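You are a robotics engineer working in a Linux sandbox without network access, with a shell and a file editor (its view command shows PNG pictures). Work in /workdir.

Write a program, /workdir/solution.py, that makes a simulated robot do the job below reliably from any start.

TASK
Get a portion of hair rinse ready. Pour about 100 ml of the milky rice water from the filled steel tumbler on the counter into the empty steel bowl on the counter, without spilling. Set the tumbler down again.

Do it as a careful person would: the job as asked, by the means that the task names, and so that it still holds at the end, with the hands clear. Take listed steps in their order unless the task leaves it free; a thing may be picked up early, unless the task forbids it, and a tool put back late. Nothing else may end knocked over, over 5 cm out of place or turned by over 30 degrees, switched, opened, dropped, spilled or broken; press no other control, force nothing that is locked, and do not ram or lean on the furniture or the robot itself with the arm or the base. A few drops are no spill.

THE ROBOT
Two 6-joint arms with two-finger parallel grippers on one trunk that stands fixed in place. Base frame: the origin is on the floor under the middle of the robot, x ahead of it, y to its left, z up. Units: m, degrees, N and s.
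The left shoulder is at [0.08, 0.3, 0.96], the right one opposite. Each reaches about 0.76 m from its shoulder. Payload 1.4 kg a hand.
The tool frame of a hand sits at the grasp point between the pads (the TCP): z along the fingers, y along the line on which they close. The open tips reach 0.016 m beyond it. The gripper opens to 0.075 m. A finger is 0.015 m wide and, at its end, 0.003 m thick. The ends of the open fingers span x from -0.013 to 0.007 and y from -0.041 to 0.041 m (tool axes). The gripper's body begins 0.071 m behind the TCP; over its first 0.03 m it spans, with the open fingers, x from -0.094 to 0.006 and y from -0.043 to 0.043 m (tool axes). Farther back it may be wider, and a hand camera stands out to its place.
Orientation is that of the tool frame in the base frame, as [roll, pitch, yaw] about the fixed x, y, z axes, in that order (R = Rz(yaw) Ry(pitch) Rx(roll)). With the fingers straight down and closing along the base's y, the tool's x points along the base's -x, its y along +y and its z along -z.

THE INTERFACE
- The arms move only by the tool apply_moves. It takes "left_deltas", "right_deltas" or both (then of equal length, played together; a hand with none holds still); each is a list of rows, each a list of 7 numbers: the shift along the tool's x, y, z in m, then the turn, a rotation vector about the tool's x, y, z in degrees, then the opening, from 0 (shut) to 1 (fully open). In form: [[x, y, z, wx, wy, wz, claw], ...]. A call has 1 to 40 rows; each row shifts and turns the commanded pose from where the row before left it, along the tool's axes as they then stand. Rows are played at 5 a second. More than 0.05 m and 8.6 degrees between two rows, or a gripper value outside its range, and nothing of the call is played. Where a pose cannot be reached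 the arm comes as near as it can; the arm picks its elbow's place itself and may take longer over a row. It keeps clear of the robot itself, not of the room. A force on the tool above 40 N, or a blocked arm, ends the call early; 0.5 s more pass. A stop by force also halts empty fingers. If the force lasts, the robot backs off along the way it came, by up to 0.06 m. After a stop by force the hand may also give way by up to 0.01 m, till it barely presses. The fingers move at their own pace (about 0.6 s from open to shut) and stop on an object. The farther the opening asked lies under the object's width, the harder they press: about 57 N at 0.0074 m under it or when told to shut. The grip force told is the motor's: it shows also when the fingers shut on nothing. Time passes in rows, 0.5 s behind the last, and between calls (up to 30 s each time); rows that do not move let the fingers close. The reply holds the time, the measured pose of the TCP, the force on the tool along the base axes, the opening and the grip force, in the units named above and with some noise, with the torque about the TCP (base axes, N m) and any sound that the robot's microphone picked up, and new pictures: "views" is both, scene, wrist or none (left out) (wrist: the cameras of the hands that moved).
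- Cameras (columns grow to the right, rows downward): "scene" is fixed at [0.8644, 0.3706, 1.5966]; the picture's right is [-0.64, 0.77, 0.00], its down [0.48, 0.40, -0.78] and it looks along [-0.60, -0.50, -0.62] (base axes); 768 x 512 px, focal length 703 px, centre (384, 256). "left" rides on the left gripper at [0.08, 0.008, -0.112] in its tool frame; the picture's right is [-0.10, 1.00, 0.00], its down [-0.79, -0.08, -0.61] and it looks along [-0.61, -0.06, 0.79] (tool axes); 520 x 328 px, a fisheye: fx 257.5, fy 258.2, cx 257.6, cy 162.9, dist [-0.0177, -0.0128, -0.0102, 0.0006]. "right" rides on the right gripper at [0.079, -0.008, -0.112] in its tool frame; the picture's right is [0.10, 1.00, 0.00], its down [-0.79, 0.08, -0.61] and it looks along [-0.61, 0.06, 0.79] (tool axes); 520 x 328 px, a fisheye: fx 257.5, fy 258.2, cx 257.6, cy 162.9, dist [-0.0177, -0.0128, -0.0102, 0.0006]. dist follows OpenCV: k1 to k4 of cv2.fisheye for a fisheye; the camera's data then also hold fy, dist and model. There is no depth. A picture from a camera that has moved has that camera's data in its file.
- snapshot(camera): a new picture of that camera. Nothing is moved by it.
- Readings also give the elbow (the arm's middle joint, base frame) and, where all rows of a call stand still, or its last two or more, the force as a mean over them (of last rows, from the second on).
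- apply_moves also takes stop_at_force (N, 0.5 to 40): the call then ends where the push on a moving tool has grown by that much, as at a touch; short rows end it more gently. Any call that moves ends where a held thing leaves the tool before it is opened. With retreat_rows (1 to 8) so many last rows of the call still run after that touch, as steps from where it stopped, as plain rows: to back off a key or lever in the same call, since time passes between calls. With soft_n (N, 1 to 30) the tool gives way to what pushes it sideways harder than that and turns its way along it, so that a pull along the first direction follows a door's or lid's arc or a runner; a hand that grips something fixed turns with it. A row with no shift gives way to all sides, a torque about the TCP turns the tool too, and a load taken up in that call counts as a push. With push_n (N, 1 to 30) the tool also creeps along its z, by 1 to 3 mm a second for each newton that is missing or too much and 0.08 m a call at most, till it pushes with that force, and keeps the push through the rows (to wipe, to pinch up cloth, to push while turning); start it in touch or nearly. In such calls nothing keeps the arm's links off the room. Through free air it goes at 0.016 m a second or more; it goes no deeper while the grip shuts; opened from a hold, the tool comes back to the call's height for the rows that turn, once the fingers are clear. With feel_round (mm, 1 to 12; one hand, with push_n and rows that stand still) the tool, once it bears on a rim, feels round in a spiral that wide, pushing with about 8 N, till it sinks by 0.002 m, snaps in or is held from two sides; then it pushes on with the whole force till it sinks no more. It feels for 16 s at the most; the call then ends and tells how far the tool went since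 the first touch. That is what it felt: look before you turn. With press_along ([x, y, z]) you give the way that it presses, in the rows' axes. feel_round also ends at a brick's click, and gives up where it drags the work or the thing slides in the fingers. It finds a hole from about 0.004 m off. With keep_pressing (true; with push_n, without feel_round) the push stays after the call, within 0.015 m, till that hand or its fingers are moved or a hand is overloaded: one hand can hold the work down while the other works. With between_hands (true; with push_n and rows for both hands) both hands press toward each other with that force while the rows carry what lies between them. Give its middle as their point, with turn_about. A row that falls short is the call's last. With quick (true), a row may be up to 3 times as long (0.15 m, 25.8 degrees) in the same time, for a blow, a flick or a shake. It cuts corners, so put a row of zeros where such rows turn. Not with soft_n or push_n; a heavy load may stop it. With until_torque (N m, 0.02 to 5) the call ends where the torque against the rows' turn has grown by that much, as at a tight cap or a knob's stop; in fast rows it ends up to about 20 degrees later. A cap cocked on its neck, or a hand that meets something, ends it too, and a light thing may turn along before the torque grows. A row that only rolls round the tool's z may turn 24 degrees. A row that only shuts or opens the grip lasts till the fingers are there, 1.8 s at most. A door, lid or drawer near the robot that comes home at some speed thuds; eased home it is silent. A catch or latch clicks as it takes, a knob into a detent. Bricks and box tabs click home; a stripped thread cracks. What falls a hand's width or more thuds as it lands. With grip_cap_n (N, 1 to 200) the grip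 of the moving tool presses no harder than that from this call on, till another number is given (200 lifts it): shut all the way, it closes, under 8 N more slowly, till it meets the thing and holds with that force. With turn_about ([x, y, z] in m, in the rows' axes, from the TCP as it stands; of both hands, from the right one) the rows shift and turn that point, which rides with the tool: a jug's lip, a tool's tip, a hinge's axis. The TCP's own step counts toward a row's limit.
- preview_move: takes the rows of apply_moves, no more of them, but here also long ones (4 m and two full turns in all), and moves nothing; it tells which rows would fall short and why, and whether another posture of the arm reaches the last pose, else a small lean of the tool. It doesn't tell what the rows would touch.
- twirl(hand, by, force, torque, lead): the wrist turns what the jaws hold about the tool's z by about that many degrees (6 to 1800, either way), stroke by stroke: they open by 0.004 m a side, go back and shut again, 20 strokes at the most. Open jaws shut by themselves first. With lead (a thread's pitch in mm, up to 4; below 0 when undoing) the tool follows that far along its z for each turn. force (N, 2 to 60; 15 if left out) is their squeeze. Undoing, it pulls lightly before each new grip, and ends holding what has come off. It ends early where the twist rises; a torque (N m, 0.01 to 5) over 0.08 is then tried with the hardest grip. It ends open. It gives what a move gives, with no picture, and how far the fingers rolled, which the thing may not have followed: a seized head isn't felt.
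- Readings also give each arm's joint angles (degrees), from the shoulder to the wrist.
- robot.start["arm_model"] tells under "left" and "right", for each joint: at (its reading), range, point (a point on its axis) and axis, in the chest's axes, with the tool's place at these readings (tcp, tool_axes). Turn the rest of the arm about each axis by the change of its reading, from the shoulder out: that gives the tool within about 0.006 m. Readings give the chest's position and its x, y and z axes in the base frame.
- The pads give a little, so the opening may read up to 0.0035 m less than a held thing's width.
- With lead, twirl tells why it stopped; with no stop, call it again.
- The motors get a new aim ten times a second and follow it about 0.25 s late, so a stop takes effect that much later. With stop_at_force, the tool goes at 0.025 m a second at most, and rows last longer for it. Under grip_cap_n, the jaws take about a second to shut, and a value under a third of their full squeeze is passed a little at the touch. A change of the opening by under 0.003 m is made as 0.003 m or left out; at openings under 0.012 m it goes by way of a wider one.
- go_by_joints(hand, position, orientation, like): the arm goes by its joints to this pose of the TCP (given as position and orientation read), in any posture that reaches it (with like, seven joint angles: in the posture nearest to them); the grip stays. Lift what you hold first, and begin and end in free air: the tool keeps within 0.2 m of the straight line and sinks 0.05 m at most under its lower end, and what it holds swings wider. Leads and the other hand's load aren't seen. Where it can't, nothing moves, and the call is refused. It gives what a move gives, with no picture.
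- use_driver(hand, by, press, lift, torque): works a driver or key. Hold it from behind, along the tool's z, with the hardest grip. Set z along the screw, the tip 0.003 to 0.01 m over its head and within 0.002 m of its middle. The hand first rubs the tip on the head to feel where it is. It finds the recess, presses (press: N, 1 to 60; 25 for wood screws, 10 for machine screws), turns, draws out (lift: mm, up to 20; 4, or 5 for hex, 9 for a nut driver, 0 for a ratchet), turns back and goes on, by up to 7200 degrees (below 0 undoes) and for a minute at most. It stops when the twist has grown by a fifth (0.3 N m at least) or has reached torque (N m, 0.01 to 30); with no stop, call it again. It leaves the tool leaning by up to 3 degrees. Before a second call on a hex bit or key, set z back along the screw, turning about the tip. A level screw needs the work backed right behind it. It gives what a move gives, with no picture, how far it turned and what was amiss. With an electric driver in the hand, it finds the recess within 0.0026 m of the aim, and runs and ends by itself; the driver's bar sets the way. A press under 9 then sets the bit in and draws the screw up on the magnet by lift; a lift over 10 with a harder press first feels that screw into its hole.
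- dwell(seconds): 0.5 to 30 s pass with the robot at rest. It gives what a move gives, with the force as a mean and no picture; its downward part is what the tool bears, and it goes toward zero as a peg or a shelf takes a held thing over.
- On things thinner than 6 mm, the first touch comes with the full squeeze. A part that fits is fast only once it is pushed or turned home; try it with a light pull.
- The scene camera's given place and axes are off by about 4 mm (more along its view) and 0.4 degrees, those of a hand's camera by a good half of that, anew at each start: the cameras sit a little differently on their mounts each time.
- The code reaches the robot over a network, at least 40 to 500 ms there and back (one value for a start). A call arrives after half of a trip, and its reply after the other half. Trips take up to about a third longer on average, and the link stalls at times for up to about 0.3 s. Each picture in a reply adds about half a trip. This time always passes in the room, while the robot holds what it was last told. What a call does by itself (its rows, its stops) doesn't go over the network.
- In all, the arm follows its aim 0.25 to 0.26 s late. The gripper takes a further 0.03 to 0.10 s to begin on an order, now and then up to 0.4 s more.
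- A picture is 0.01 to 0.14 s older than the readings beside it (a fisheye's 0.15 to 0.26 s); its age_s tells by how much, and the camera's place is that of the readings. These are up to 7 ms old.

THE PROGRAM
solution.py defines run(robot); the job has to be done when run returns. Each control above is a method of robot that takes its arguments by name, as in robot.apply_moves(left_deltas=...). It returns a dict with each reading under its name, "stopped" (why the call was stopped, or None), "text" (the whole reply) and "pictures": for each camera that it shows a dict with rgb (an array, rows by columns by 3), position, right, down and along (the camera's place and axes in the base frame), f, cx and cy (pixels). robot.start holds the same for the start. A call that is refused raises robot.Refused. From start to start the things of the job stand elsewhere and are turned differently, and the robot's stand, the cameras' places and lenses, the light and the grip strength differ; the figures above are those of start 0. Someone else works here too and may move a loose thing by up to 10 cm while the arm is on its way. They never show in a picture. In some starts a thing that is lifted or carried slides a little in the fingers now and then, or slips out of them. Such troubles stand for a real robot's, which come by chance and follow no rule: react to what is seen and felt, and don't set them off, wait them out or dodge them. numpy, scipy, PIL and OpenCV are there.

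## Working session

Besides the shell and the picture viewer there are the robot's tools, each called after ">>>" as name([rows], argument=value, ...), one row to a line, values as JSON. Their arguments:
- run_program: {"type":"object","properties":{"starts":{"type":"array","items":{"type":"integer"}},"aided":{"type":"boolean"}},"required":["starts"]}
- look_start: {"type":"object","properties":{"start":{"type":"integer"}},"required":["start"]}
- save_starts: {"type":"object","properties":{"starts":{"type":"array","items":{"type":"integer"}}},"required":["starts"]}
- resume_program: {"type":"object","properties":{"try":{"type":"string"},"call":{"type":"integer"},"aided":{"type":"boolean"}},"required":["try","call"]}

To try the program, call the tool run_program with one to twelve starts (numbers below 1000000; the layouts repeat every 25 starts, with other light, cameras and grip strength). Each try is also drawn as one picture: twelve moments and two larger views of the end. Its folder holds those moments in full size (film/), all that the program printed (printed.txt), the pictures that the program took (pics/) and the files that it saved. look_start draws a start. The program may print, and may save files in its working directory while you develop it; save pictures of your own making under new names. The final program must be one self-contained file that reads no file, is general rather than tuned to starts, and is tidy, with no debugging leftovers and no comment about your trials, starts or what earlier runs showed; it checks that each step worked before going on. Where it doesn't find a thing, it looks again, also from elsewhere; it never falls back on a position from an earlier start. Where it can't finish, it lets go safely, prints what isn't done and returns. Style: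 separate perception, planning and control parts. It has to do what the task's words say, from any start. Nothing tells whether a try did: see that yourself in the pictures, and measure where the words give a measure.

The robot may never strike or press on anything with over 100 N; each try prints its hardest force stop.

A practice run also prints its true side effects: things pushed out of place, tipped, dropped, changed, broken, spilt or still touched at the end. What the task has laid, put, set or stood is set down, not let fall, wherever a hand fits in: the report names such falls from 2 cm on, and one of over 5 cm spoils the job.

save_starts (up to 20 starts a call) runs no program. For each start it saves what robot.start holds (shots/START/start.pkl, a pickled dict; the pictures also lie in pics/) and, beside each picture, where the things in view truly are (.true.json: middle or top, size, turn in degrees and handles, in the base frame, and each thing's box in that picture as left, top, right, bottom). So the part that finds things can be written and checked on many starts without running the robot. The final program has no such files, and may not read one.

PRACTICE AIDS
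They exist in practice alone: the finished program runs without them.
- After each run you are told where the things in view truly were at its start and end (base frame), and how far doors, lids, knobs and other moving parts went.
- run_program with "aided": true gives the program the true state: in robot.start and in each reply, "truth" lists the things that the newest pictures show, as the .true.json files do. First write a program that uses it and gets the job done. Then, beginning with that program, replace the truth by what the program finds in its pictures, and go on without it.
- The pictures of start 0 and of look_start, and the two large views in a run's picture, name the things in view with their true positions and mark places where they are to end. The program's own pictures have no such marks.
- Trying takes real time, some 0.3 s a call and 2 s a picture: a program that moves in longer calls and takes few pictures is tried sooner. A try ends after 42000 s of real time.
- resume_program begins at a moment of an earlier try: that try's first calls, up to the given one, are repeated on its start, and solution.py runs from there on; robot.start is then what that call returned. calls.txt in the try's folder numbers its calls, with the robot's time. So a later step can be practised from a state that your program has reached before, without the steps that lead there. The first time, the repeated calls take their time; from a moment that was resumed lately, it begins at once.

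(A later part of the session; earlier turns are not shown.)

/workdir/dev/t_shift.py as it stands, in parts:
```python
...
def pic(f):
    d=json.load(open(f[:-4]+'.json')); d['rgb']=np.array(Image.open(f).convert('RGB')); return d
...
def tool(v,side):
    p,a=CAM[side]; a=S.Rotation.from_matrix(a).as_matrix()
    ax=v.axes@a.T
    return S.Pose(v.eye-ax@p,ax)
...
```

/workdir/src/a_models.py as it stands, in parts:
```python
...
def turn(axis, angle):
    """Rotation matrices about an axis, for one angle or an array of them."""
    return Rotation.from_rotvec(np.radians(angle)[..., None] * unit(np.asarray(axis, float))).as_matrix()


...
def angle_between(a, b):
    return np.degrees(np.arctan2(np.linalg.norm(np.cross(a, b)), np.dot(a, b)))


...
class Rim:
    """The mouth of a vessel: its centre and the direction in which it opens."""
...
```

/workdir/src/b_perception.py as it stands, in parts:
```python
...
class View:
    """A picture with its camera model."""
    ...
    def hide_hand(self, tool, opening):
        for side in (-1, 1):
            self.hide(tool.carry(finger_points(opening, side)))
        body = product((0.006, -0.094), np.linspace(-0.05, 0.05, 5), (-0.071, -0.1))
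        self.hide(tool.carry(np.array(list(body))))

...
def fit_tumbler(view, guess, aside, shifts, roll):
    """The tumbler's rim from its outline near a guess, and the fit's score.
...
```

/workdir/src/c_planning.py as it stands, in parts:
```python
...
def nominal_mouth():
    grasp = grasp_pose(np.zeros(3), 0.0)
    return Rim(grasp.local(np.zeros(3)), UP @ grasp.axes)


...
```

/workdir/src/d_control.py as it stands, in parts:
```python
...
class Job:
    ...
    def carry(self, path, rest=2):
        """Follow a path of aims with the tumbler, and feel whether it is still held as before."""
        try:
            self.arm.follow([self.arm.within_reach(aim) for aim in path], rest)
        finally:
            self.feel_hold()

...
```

View /workdir/dev/start_end.png

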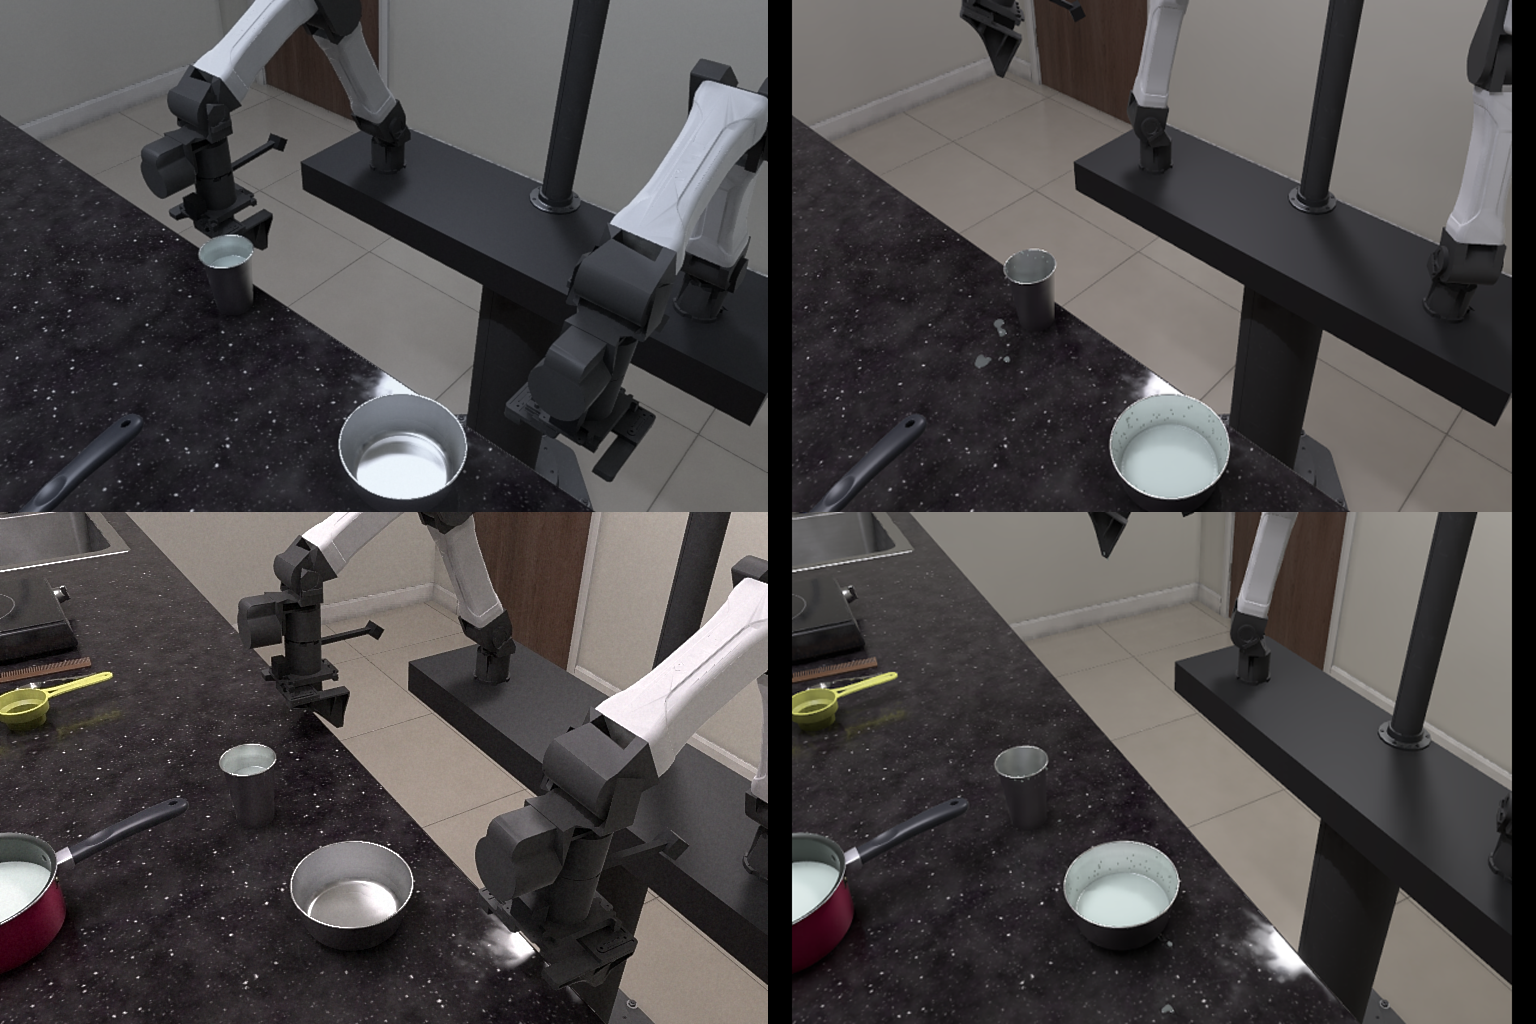

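View /workdir/runs/026_start507/film.png

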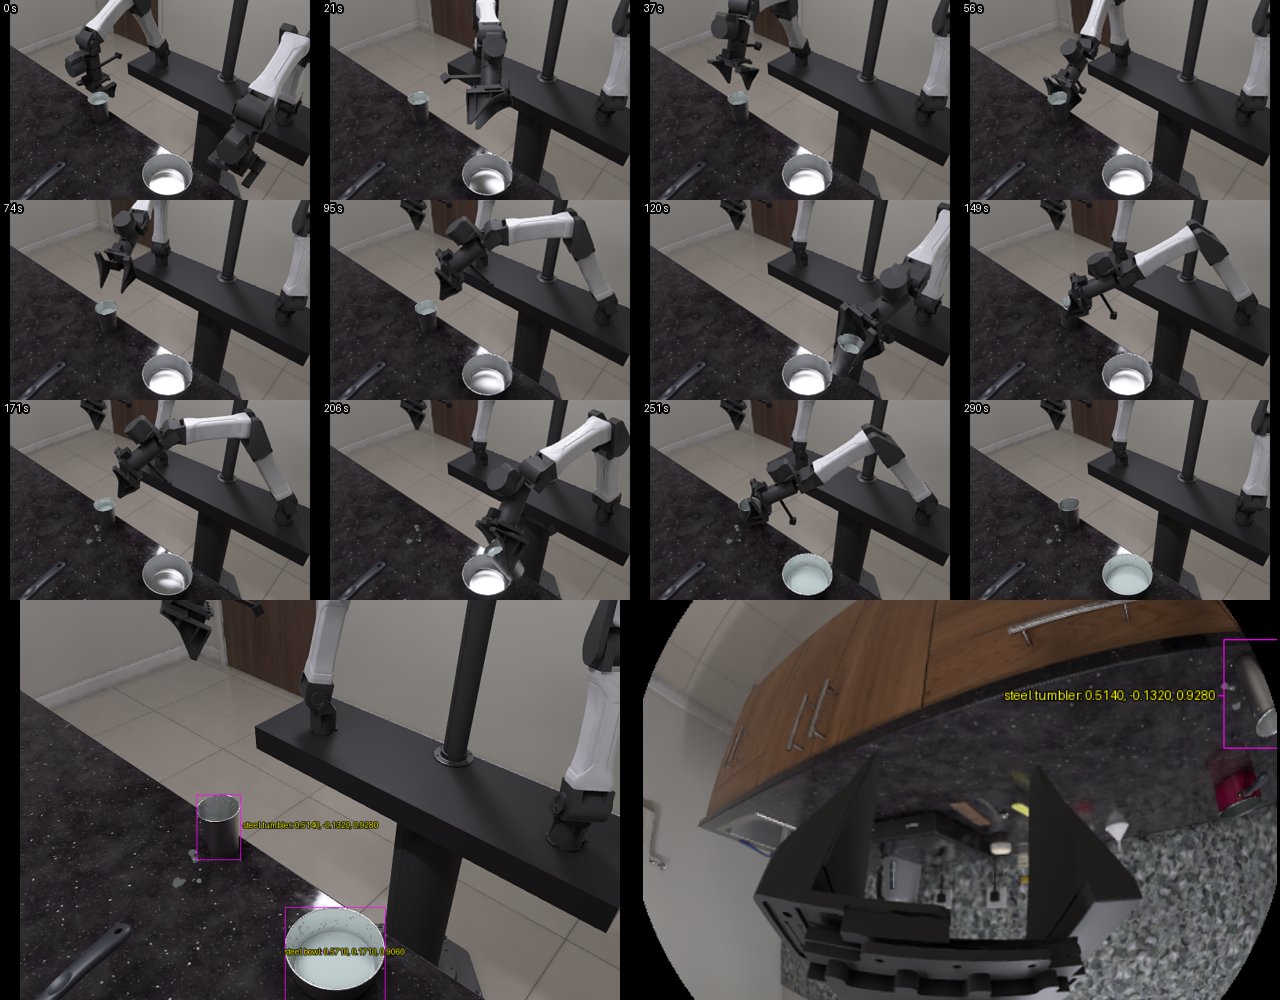

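View /workdir/runs/026_start512/film.png

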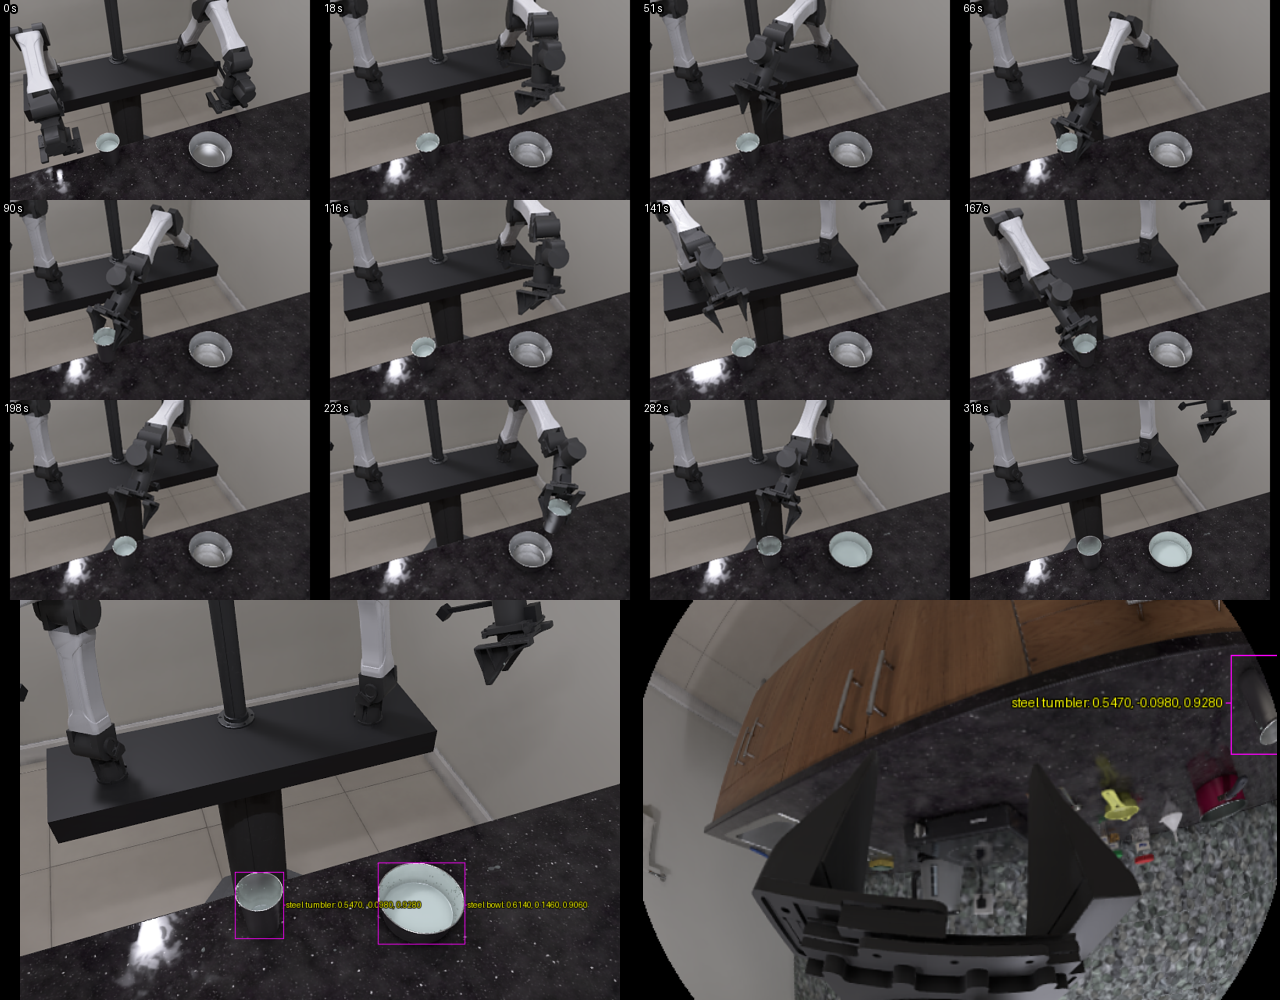

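View /workdir/runs/026_start513/film.png

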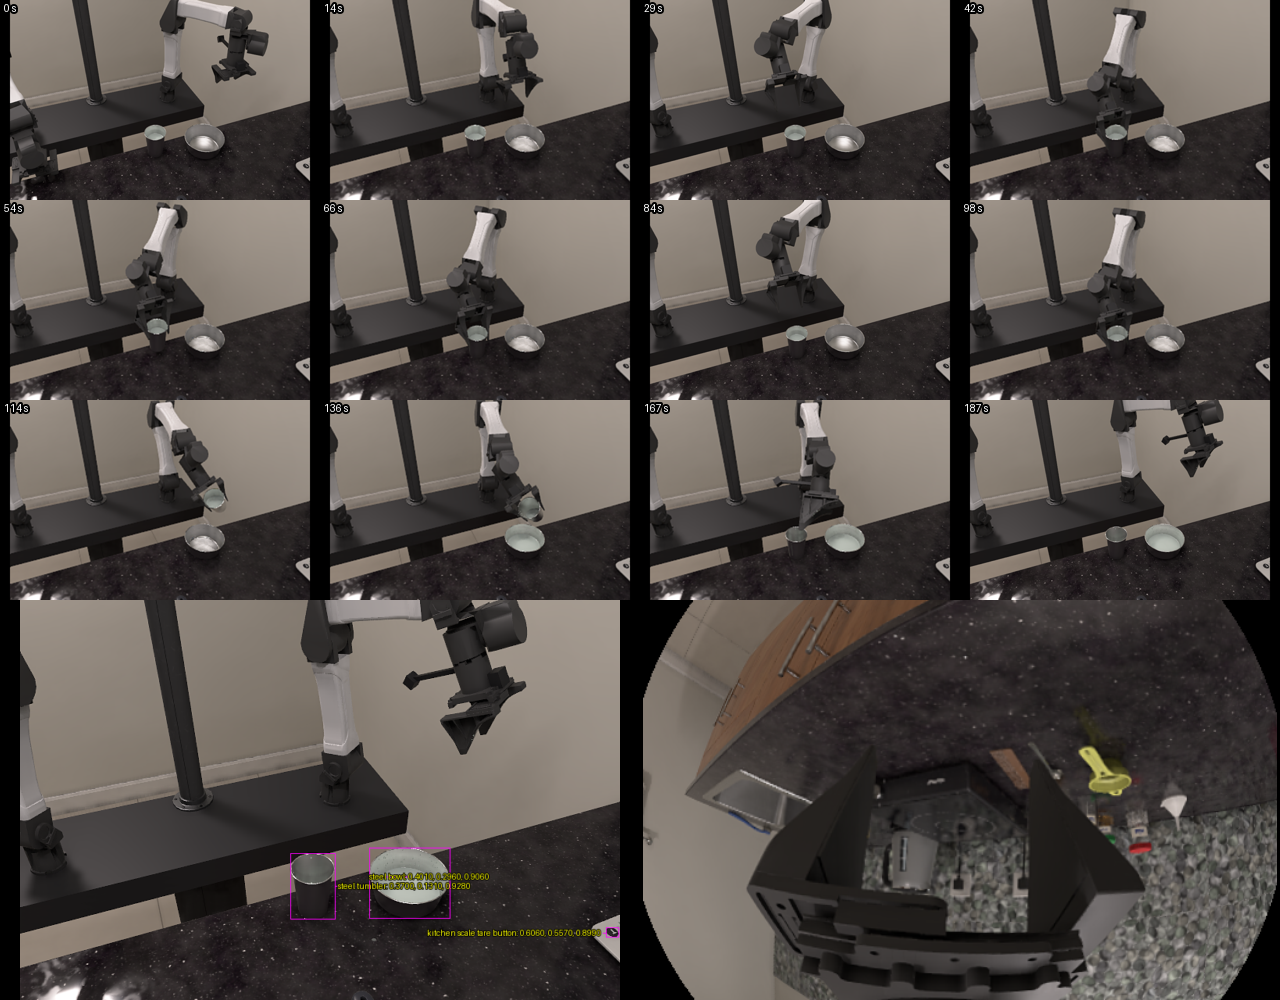

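```bash
cd /workdir/runs/026_start507; sed -n 44,75p calls.txt | cut -c1-220; ls pics | grep png | tr '\n' ' '; ls film
```

```text
44 103.7 s apply_moves
45 105.1 s apply_moves
46 106.3 s apply_moves
47 107.8 s apply_moves
48 109.8 s apply_moves
49 112.0 s apply_moves
50 120.3 s apply_moves
51 123.7 s apply_moves
52 123.8 s snapshot
53 132.7 s apply_moves
54 134.0 s apply_moves
55 135.4 s apply_moves
56 136.6 s apply_moves
57 137.8 s apply_moves
58 139.0 s apply_moves
59 140.2 s apply_moves
60 141.4 s apply_moves
61 142.6 s apply_moves
62 143.8 s apply_moves
63 145.0 s apply_moves
64 146.2 s apply_moves
65 147.4 s apply_moves
66 148.6 s apply_moves
67 149.6 s apply_moves
68 151.7 s apply_moves
69 154.9 s apply_moves
70 159.0 s apply_moves
71 159.1 s snapshot
72 163.8 s apply_moves
73 163.9 s snapshot
74 169.6 s apply_moves
75 169.7 s snapshot
000_left.png 000_right.png 000_scene.png 009_right.png 012_right.png 015_right.png 018_right.png 020_right.png 021_scene.png 023_right.png 048_left.png 051_left.png 054_left.png 055_scene.png 057_left.png 069_left.png 092_left.png 094_left.png 097_left.png 098_scene.png 100_left.png 111_left.png 113_left.png 117_left.png 124_left.png 141_left.png 145_left.png 148_left.png 00_0s.png
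01_21s.png
02_37s.png
03_56s.png
04_74s.png
05_95s.png
06_120s.png
07_149s.png
08_171s.png
09_206s.png
10_251s.png
11_290s.png
```

```bash
cd /workdir; python3 - <<'E'
import cv2,glob,numpy as np
d='runs/026_start507/'
def crop(f,box,size=(760,480)):
    im=cv2.resize(cv2.imread(d+f),(768,512),interpolation=cv2.INTER_CUBIC)
    x0,y0,x1,y1=box
    return cv2.resize(im[y0:y1,x0:x1],size,interpolation=cv2.INTER_CUBIC)
def full(f): return cv2.resize(cv2.imread(d+f),(760,480),interpolation=cv2.INTER_CUBIC)
ims=[full('pics/069_left.png'),full('pics/111_left.png'),crop('film/07_149s.png',(130,190,450,392)),crop('film/08_171s.png',(130,190,450,392))]
for im,t in zip(ims,['first hold 124 s','second hold','149 s','171 s']):
    im[:]=np.clip(255*(im/255.)**0.7,0,255); cv2.putText(im,t,(5,22),0,.7,(0,255,0),2)
cv2.imwrite('dev/shift507.png',np.vstack([np.hstack(ims[:2]),np.hstack(ims[2:])]))
E
```

```text
(no output)
```

View /workdir/dev/shift507.png

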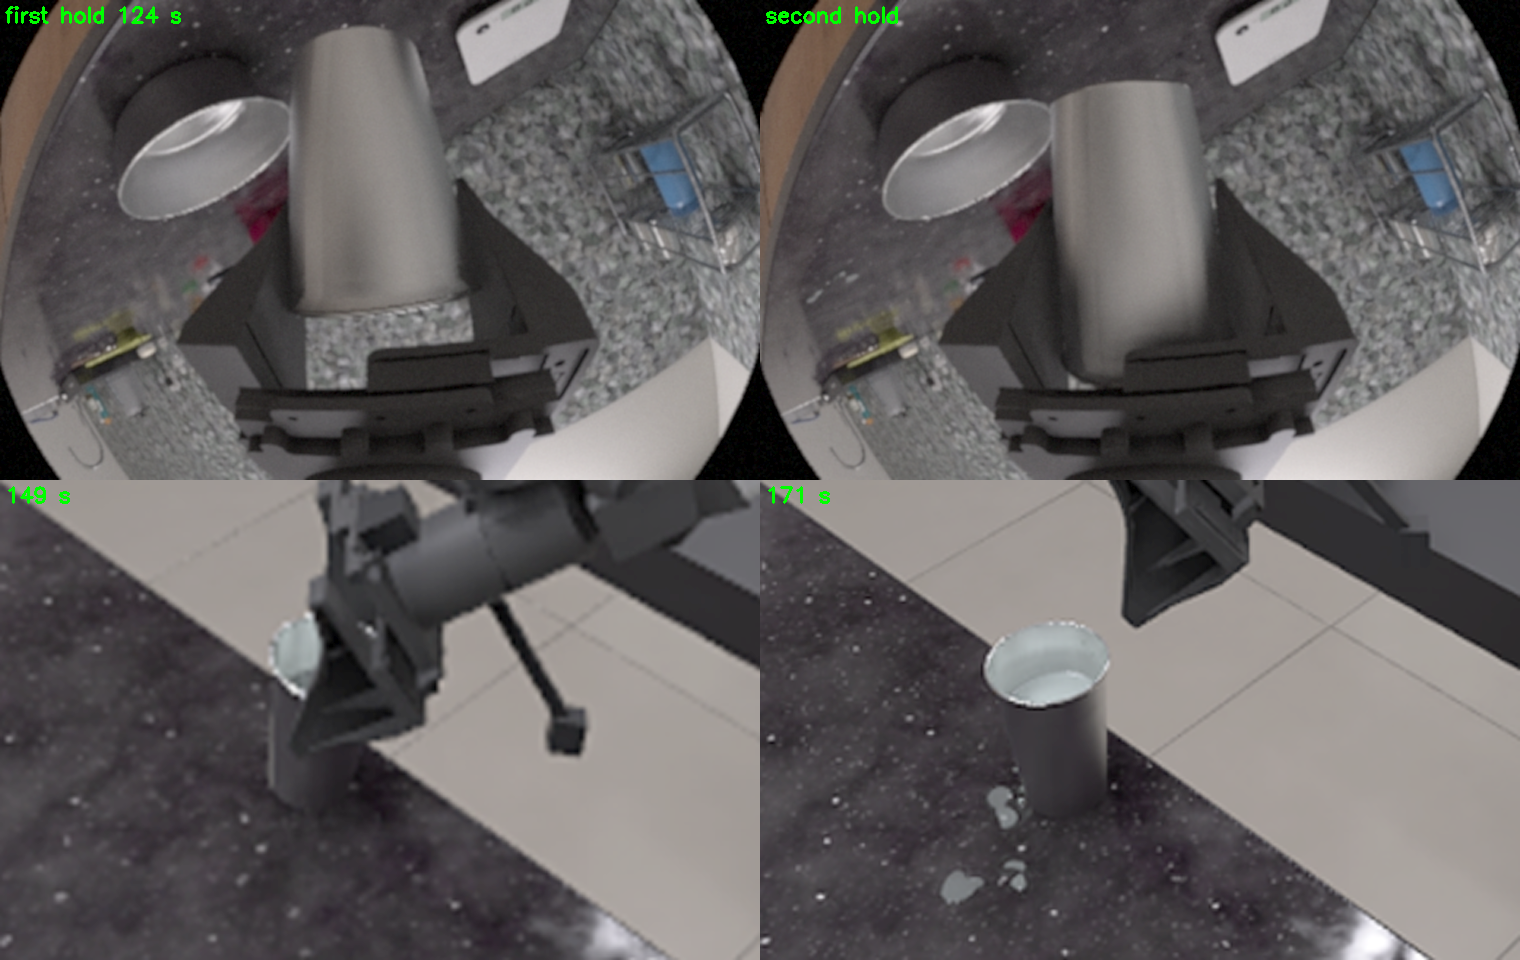

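```bash
cd /workdir; cp solution.py dev/solution_v026.py; cp -r src dev/src_v026; cat dev/t_shift.py; cat dev/build.py; ls dev; nproc; grep -l "shifted in the fingers" runs/*/printed.txt; cat runs/026_start507/pics/069_left.json; ls shots | tr '\n' ' '
```

```text
import sys,glob,json,os,pickle,numpy as np,cv2
sys.path.insert(0,'/workdir')
import solution as S
from PIL import Image
def pic(f):
    d=json.load(open(f[:-4]+'.json')); d['rgb']=np.array(Image.open(f).convert('RGB')); return d
CAM={'right':(np.array([0.079,-0.008,-0.112]),np.array([[0.10,1,0],[-0.79,0.08,-0.61],[-0.61,0.06,0.79]]).T),
     'left':(np.array([0.08,0.008,-0.112]),np.array([[-0.10,1,0],[-0.79,-0.08,-0.61],[-0.61,-0.06,0.79]]).T)}
def tool(v,side):
    p,a=CAM[side]; a=S.Rotation.from_matrix(a).as_matrix()
    ax=v.axes@a.T
    return S.Pose(v.eye-ax@p,ax)
if __name__=='__main__':
  for d in sorted(glob.glob('/workdir/runs/'+sys.argv[1])):
    print(d)
    for f in sorted(glob.glob(d+'/pics/*_right.png')+glob.glob(d+'/pics/*_left.png')):
        side=f[:-4].split('_')[-1]
        v=S.View(pic(f)); t=tool(v,side)
        m=S.nominal_mouth(); g=S.Rim(t.carry(m.centre),t.axes@m.normal)
        tilt=S.angle_between(g.normal,S.UP)
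        if not (t.position[2]<1.05 and 15<tilt<60 and abs(t.axes[2,1])>0.2): continue
        v.hide_hand(t,0.061)
        r,sc=S.fit_tumbler(v,g,t.axes[:,1],(0.006,0.004,0.008),4.0)
        if sc<0.45: continue
        n=r.normal@t.axes
        print('  ',os.path.basename(f),'tilt %.1f score %.2f'%(tilt,sc),'roll %.2f'%np.degrees(np.arcsin(n[1])),'along %.1f'%(1e3*(r.centre-g.centre)@g.normal),np.round(1e3*t.local(r.centre),1))
import sys,glob
src=''.join(open(f).read() for f in sorted(glob.glob('/workdir/src/[a-e]_*.py')))
mode=sys.argv[1] if len(sys.argv)>1 else 'final'
if mode!='final':
    extra={'dev':'{}','pics':"{'pour':'both','take':'wrist','take/grip':'wrist','put_down':'wrist','put_down/grip':'wrist'}",'pour':"{'pour':'both'}"}[mode]
    src+=open('/workdir/dev/wrap.py').read().replace('%EXTRA%',extra)
    if len(sys.argv)>2: src+=open(sys.argv[2]).read()
open('/workdir/solution.py','w').write(src)
bird.py
build.py
crop_b.png
crop_t.png
crops.py
exp1.py
exp2.py
exp3.py
explib.py
feas.py
final_017.py
final_019.py
kin.py
layouts.py
lib.py
per.py
pics.py
sheet.py
sheet0.png
sheet10.png
sheet20.png
sheet30.png
shift507.png
solution_v026.py
src_v026
start_end.png
t_14.py
t_14b.py
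t_18.py
t_24.py
t_3.py
t_309.py
t_309b.py
t_32.py
t_34.py
t_9.py
t_9b.py
t_abort.py
t_back.py
t_bird.py
t_bowl.py
t_bowl2.py
t_bright.py
t_bright2.py
t_bright3.py
t_byaw.py
t_col.py
t_disp.py
t_dz.py
t_ends.py
t_ends2.py
t_err.py
t_false.py
t_fing.py
t_g1.py
t_g2.py
t_gauge.py
t_handle.py
t_held.py
t_held2.py
t_hold.py
t_lag.py
t_lean.py
t_lean2.py
t_lean3.py
t_low.py
t_plan.py
t_pre.py
t_pre2.py
t_prof.py
t_pud.py
t_pud2.py
t_rad.py
t_rel.py
t_roll.py
t_route.py
t_scene.py
t_scene2.py
t_shift.py
t_start.py
t_stuck.py
t_sum.py
t_tilt.py
t_unwrap.py
table.py
trace.py
v.png
v0.png
v2.png
wrap.py
x_alarm.py
x_moved.py
x_scale.py
x_scale2.py
zoom.py
2
runs/014_start9/printed.txt
runs/015_start100/printed.txt
runs/016_start202/printed.txt
runs/017_start307/printed.txt
runs/017_start311/printed.txt
runs/018_start311/printed.txt
runs/019_start410/printed.txt
runs/019_start417/printed.txt
runs/023_start401/printed.txt
runs/023_start410/printed.txt
runs/024_start122/printed.txt
runs/024_start410/printed.txt
runs/024_start6/printed.txt
runs/025_start55/printed.txt
runs/026_start507/printed.txt
runs/026_start512/printed.txt
runs/026_start513/printed.txt
{"position": [0.3874, 0.3147, 1.0413], "right": [0.3252, 0.7859, 0.5259], "down": [-0.0625, -0.5371, 0.8413], "along": [0.9436, -0.3064, -0.1255], "f": 257.5, "cx": 257.6, "cy": 162.9, "fy": 258.2, "dist": [-0.0177, -0.0128, -0.0102, 0.0006], "model": "fisheye", "age_s": 0.224}0 1 10 11 12 13 14 15 16 17 18 19 2 20 21 22 23 24 25 26 27 28 29 3 30 31 32 33 34 35 36 37 38 39 4 5 6 7 8 9 
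```

```bash
cd /workdir; cat > dev/t_pivot.py <<'E'
import sys,time; sys.path.insert(0,'/workdir/dev')
from t_shift import *
from multiprocessing import Pool
P=np.arange(-20,41,5.)
def one(f):
    side=f[:-4].split('_')[-1]
    v=S.View(pic(f)); t=tool(v,side)
    m=S.nominal_mouth(); g=S.Rim(t.carry(m.centre),t.axes@m.normal)
    tilt=S.angle_between(g.normal,S.UP)
    if not (t.position[2]<1.06 and 15<tilt<60 and abs(t.axes[2,1])>0.2): return None
    v.hide_hand(t,0.061)
    out=[]
    for p in P:
        R=S.turn([0,1,0],p); n=R@m.normal
        gg=S.Rim(t.carry(R@m.centre-0.008*n),t.axes@n)
        r,sc=S.fit_tumbler(v,gg,t.axes[:,1],(0.006,0.003,0.012),4.0)
        out.append((sc,r))
    k=int(np.argmax([o[0] for o in out])); r=out[k][1]
    if out[k][0]<0.45: return None
    d=(r.centre-t.position)@r.normal; off=(r.centre-d*r.normal-t.position)@np.cross(t.axes[:,1],r.normal)
    return '%s %s tilt %2.0f best %3.0f depth %2.0f ahead %3.0f | '%(f.split('/')[-3],os.path.basename(f)[:5],tilt,P[k],1e3*d,1e3*off)+' '.join('%.2f'%o[0] for o in out)
if __name__=='__main__':
    fs=[f for a in sys.argv[1:] for d in sorted(glob.glob('/workdir/runs/'+a)) for f in sorted(glob.glob(d+'/pics/*_right.png')+glob.glob(d+'/pics/*_left.png'))]
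    with Pool(2) as p:
        for l in p.imap(one,fs):
            if l: print(l,flush=True)
E
export OMP_NUM_THREADS=1; time python3 dev/t_pivot.py 026_start507 026_start512 026_start513 017_start307 017_start311 019_start410 019_start417 025_start55 016_start202 015_start100 014_start9 2>&1 | grep -v Warn
```

```text
026_start507 069_l tilt 32 best -10 depth 24 ahead   4 | 0.57 0.69 0.71 0.67 0.64 0.57 0.50 0.46 0.43 0.39 0.36 0.33 0.33
026_start507 111_l tilt 32 best  -5 depth 49 ahead  -1 | 0.68 0.74 0.76 0.78 0.77 0.74 0.60 0.57 0.55 0.50 0.52 0.49 0.44
026_start507 113_l tilt 41 best  -5 depth 49 ahead  -0 | 0.65 0.68 0.73 0.77 0.76 0.71 0.59 0.62 0.57 0.51 0.49 0.51 0.45
026_start507 117_l tilt 41 best   0 depth 48 ahead   0 | 0.61 0.65 0.69 0.71 0.71 0.70 0.60 0.56 0.54 0.52 0.46 0.56 0.46
026_start507 124_l tilt 33 best  -5 depth 48 ahead   1 | 0.65 0.69 0.75 0.79 0.76 0.70 0.57 0.62 0.54 0.48 0.44 0.55 0.46
026_start512 099_l tilt 49 best  40 depth 53 ahead  -6 | 0.42 0.42 0.38 0.31 0.33 0.38 0.38 0.38 0.38 0.43 0.33 0.46 0.46
026_start512 119_l tilt 25 best  -5 depth 48 ahead  -1 | 0.68 0.74 0.77 0.79 0.75 0.71 0.61 0.58 0.54 0.48 0.45 0.42 0.43
026_start512 121_l tilt 34 best -10 depth 49 ahead  -4 | 0.74 0.79 0.81 0.79 0.77 0.70 0.67 0.60 0.54 0.50 0.45 0.46 0.46
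026_start512 125_l tilt 34 best   0 depth 47 ahead  -0 | 0.66 0.71 0.74 0.80 0.82 0.78 0.67 0.58 0.53 0.47 0.42 0.42 0.42
026_start512 132_l tilt 27 best -10 depth 49 ahead  -2 | 0.71 0.76 0.80 0.79 0.78 0.71 0.64 0.60 0.54 0.50 0.43 0.45 0.45
026_start513 073_l tilt 29 best  -5 depth 46 ahead  -5 | 0.70 0.73 0.79 0.83 0.82 0.78 0.66 0.62 0.55 0.51 0.46 0.48 0.49
026_start513 076_l tilt 38 best   0 depth 44 ahead  -2 | 0.69 0.72 0.74 0.77 0.79 0.75 0.67 0.60 0.51 0.47 0.45 0.45 0.48
026_start513 079_l tilt 38 best   0 depth 45 ahead  -2 | 0.67 0.69 0.72 0.74 0.77 0.70 0.62 0.61 0.53 0.48 0.44 0.45 0.48
026_start513 087_l tilt 28 best  -5 depth 46 ahead  -1 | 0.73 0.76 0.81 0.82 0.79 0.72 0.68 0.62 0.54 0.53 0.48 0.49 0.52
017_start307 020_r tilt 36 best -15 depth 44 ahead   1 | 0.50 0.51 0.42 0.38 0.35 0.31 0.34 0.27 0.33 0.35 0.32 0.30 0.30
017_start307 099_r tilt 33 best -15 depth 48 ahead   6 | 0.52 0.53 0.43 0.39 0.34 0.27 0.34 0.42 0.39 0.38 0.38 0.34 0.30
017_start307 145_l tilt 33 best   0 depth 46 ahead  -2 | 0.62 0.68 0.72 0.76 0.78 0.70 0.62 0.55 0.50 0.42 0.50 0.52 0.47
017_start307 147_l tilt 44 best  -5 depth 47 ahead  -1 | 0.67 0.69 0.74 0.78 0.78 0.75 0.60 0.56 0.48 0.42 0.51 0.51 0.54
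017_start307 156_l tilt 35 best   0 depth 45 ahead   2 | 0.65 0.70 0.77 0.82 0.83 0.73 0.63 0.59 0.49 0.45 0.52 0.53 0.45
017_start311 109_l tilt 30 best   0 depth 48 ahead  -0 | 0.66 0.69 0.76 0.80 0.80 0.74 0.59 0.55 0.53 0.46 0.41 0.43 0.48
017_start311 111_l tilt 38 best   0 depth 48 ahead  -0 | 0.66 0.72 0.78 0.82 0.84 0.78 0.62 0.54 0.52 0.45 0.43 0.42 0.48
017_start311 121_l tilt 30 best  -5 depth 49 ahead  -3 | 0.68 0.71 0.77 0.83 0.81 0.74 0.62 0.54 0.52 0.47 0.43 0.44 0.45
019_start410 035_r tilt 29 best   0 depth 32 ahead   5 | 0.55 0.59 0.63 0.65 0.66 0.64 0.59 0.54 0.45 0.41 0.40 0.37 0.36
019_start410 084_r tilt 30 best  -5 depth 46 ahead   5 | 0.72 0.78 0.84 0.87 0.84 0.83 0.71 0.62 0.52 0.49 0.45 0.43 0.43
019_start410 086_r tilt 39 best  -5 depth 46 ahead   6 | 0.70 0.78 0.83 0.85 0.81 0.83 0.74 0.63 0.56 0.51 0.48 0.44 0.45
019_start410 097_r tilt 31 best -20 depth 21 ahead  10 | 0.61 0.55 0.50 0.47 0.49 0.46 0.45 0.38 0.33 0.38 0.31 0.31 0.29
019_start410 147_r tilt 31 best  -5 depth 21 ahead   1 | 0.53 0.61 0.70 0.74 0.74 0.69 0.61 0.60 0.48 0.47 0.44 0.42 0.43
019_start410 186_r tilt 31 best  -5 depth 47 ahead   2 | 0.71 0.76 0.82 0.85 0.81 0.81 0.71 0.65 0.56 0.47 0.44 0.44 0.46
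019_start410 188_r tilt 40 best  -5 depth 47 ahead   1 | 0.69 0.75 0.81 0.85 0.83 0.81 0.72 0.64 0.58 0.50 0.48 0.45 0.43
019_start410 197_r tilt 32 best  -5 depth 47 ahead   2 | 0.68 0.74 0.81 0.84 0.83 0.82 0.73 0.64 0.55 0.52 0.45 0.42 0.45
019_start417 108_r tilt 32 best   0 depth 46 ahead   1 | 0.61 0.64 0.71 0.79 0.79 0.78 0.67 0.60 0.57 0.46 0.43 0.41 0.41
019_start417 110_r tilt 39 best   5 depth 45 ahead   1 | 0.67 0.71 0.77 0.80 0.81 0.82 0.72 0.64 0.55 0.52 0.45 0.41 0.42
019_start417 120_r tilt 29 best  -5 depth 46 ahead   3 | 0.65 0.70 0.76 0.82 0.78 0.81 0.69 0.65 0.52 0.46 0.41 0.42 0.40
real	3m26.901s
user	6m26.004s
sys	0m16.445s
```

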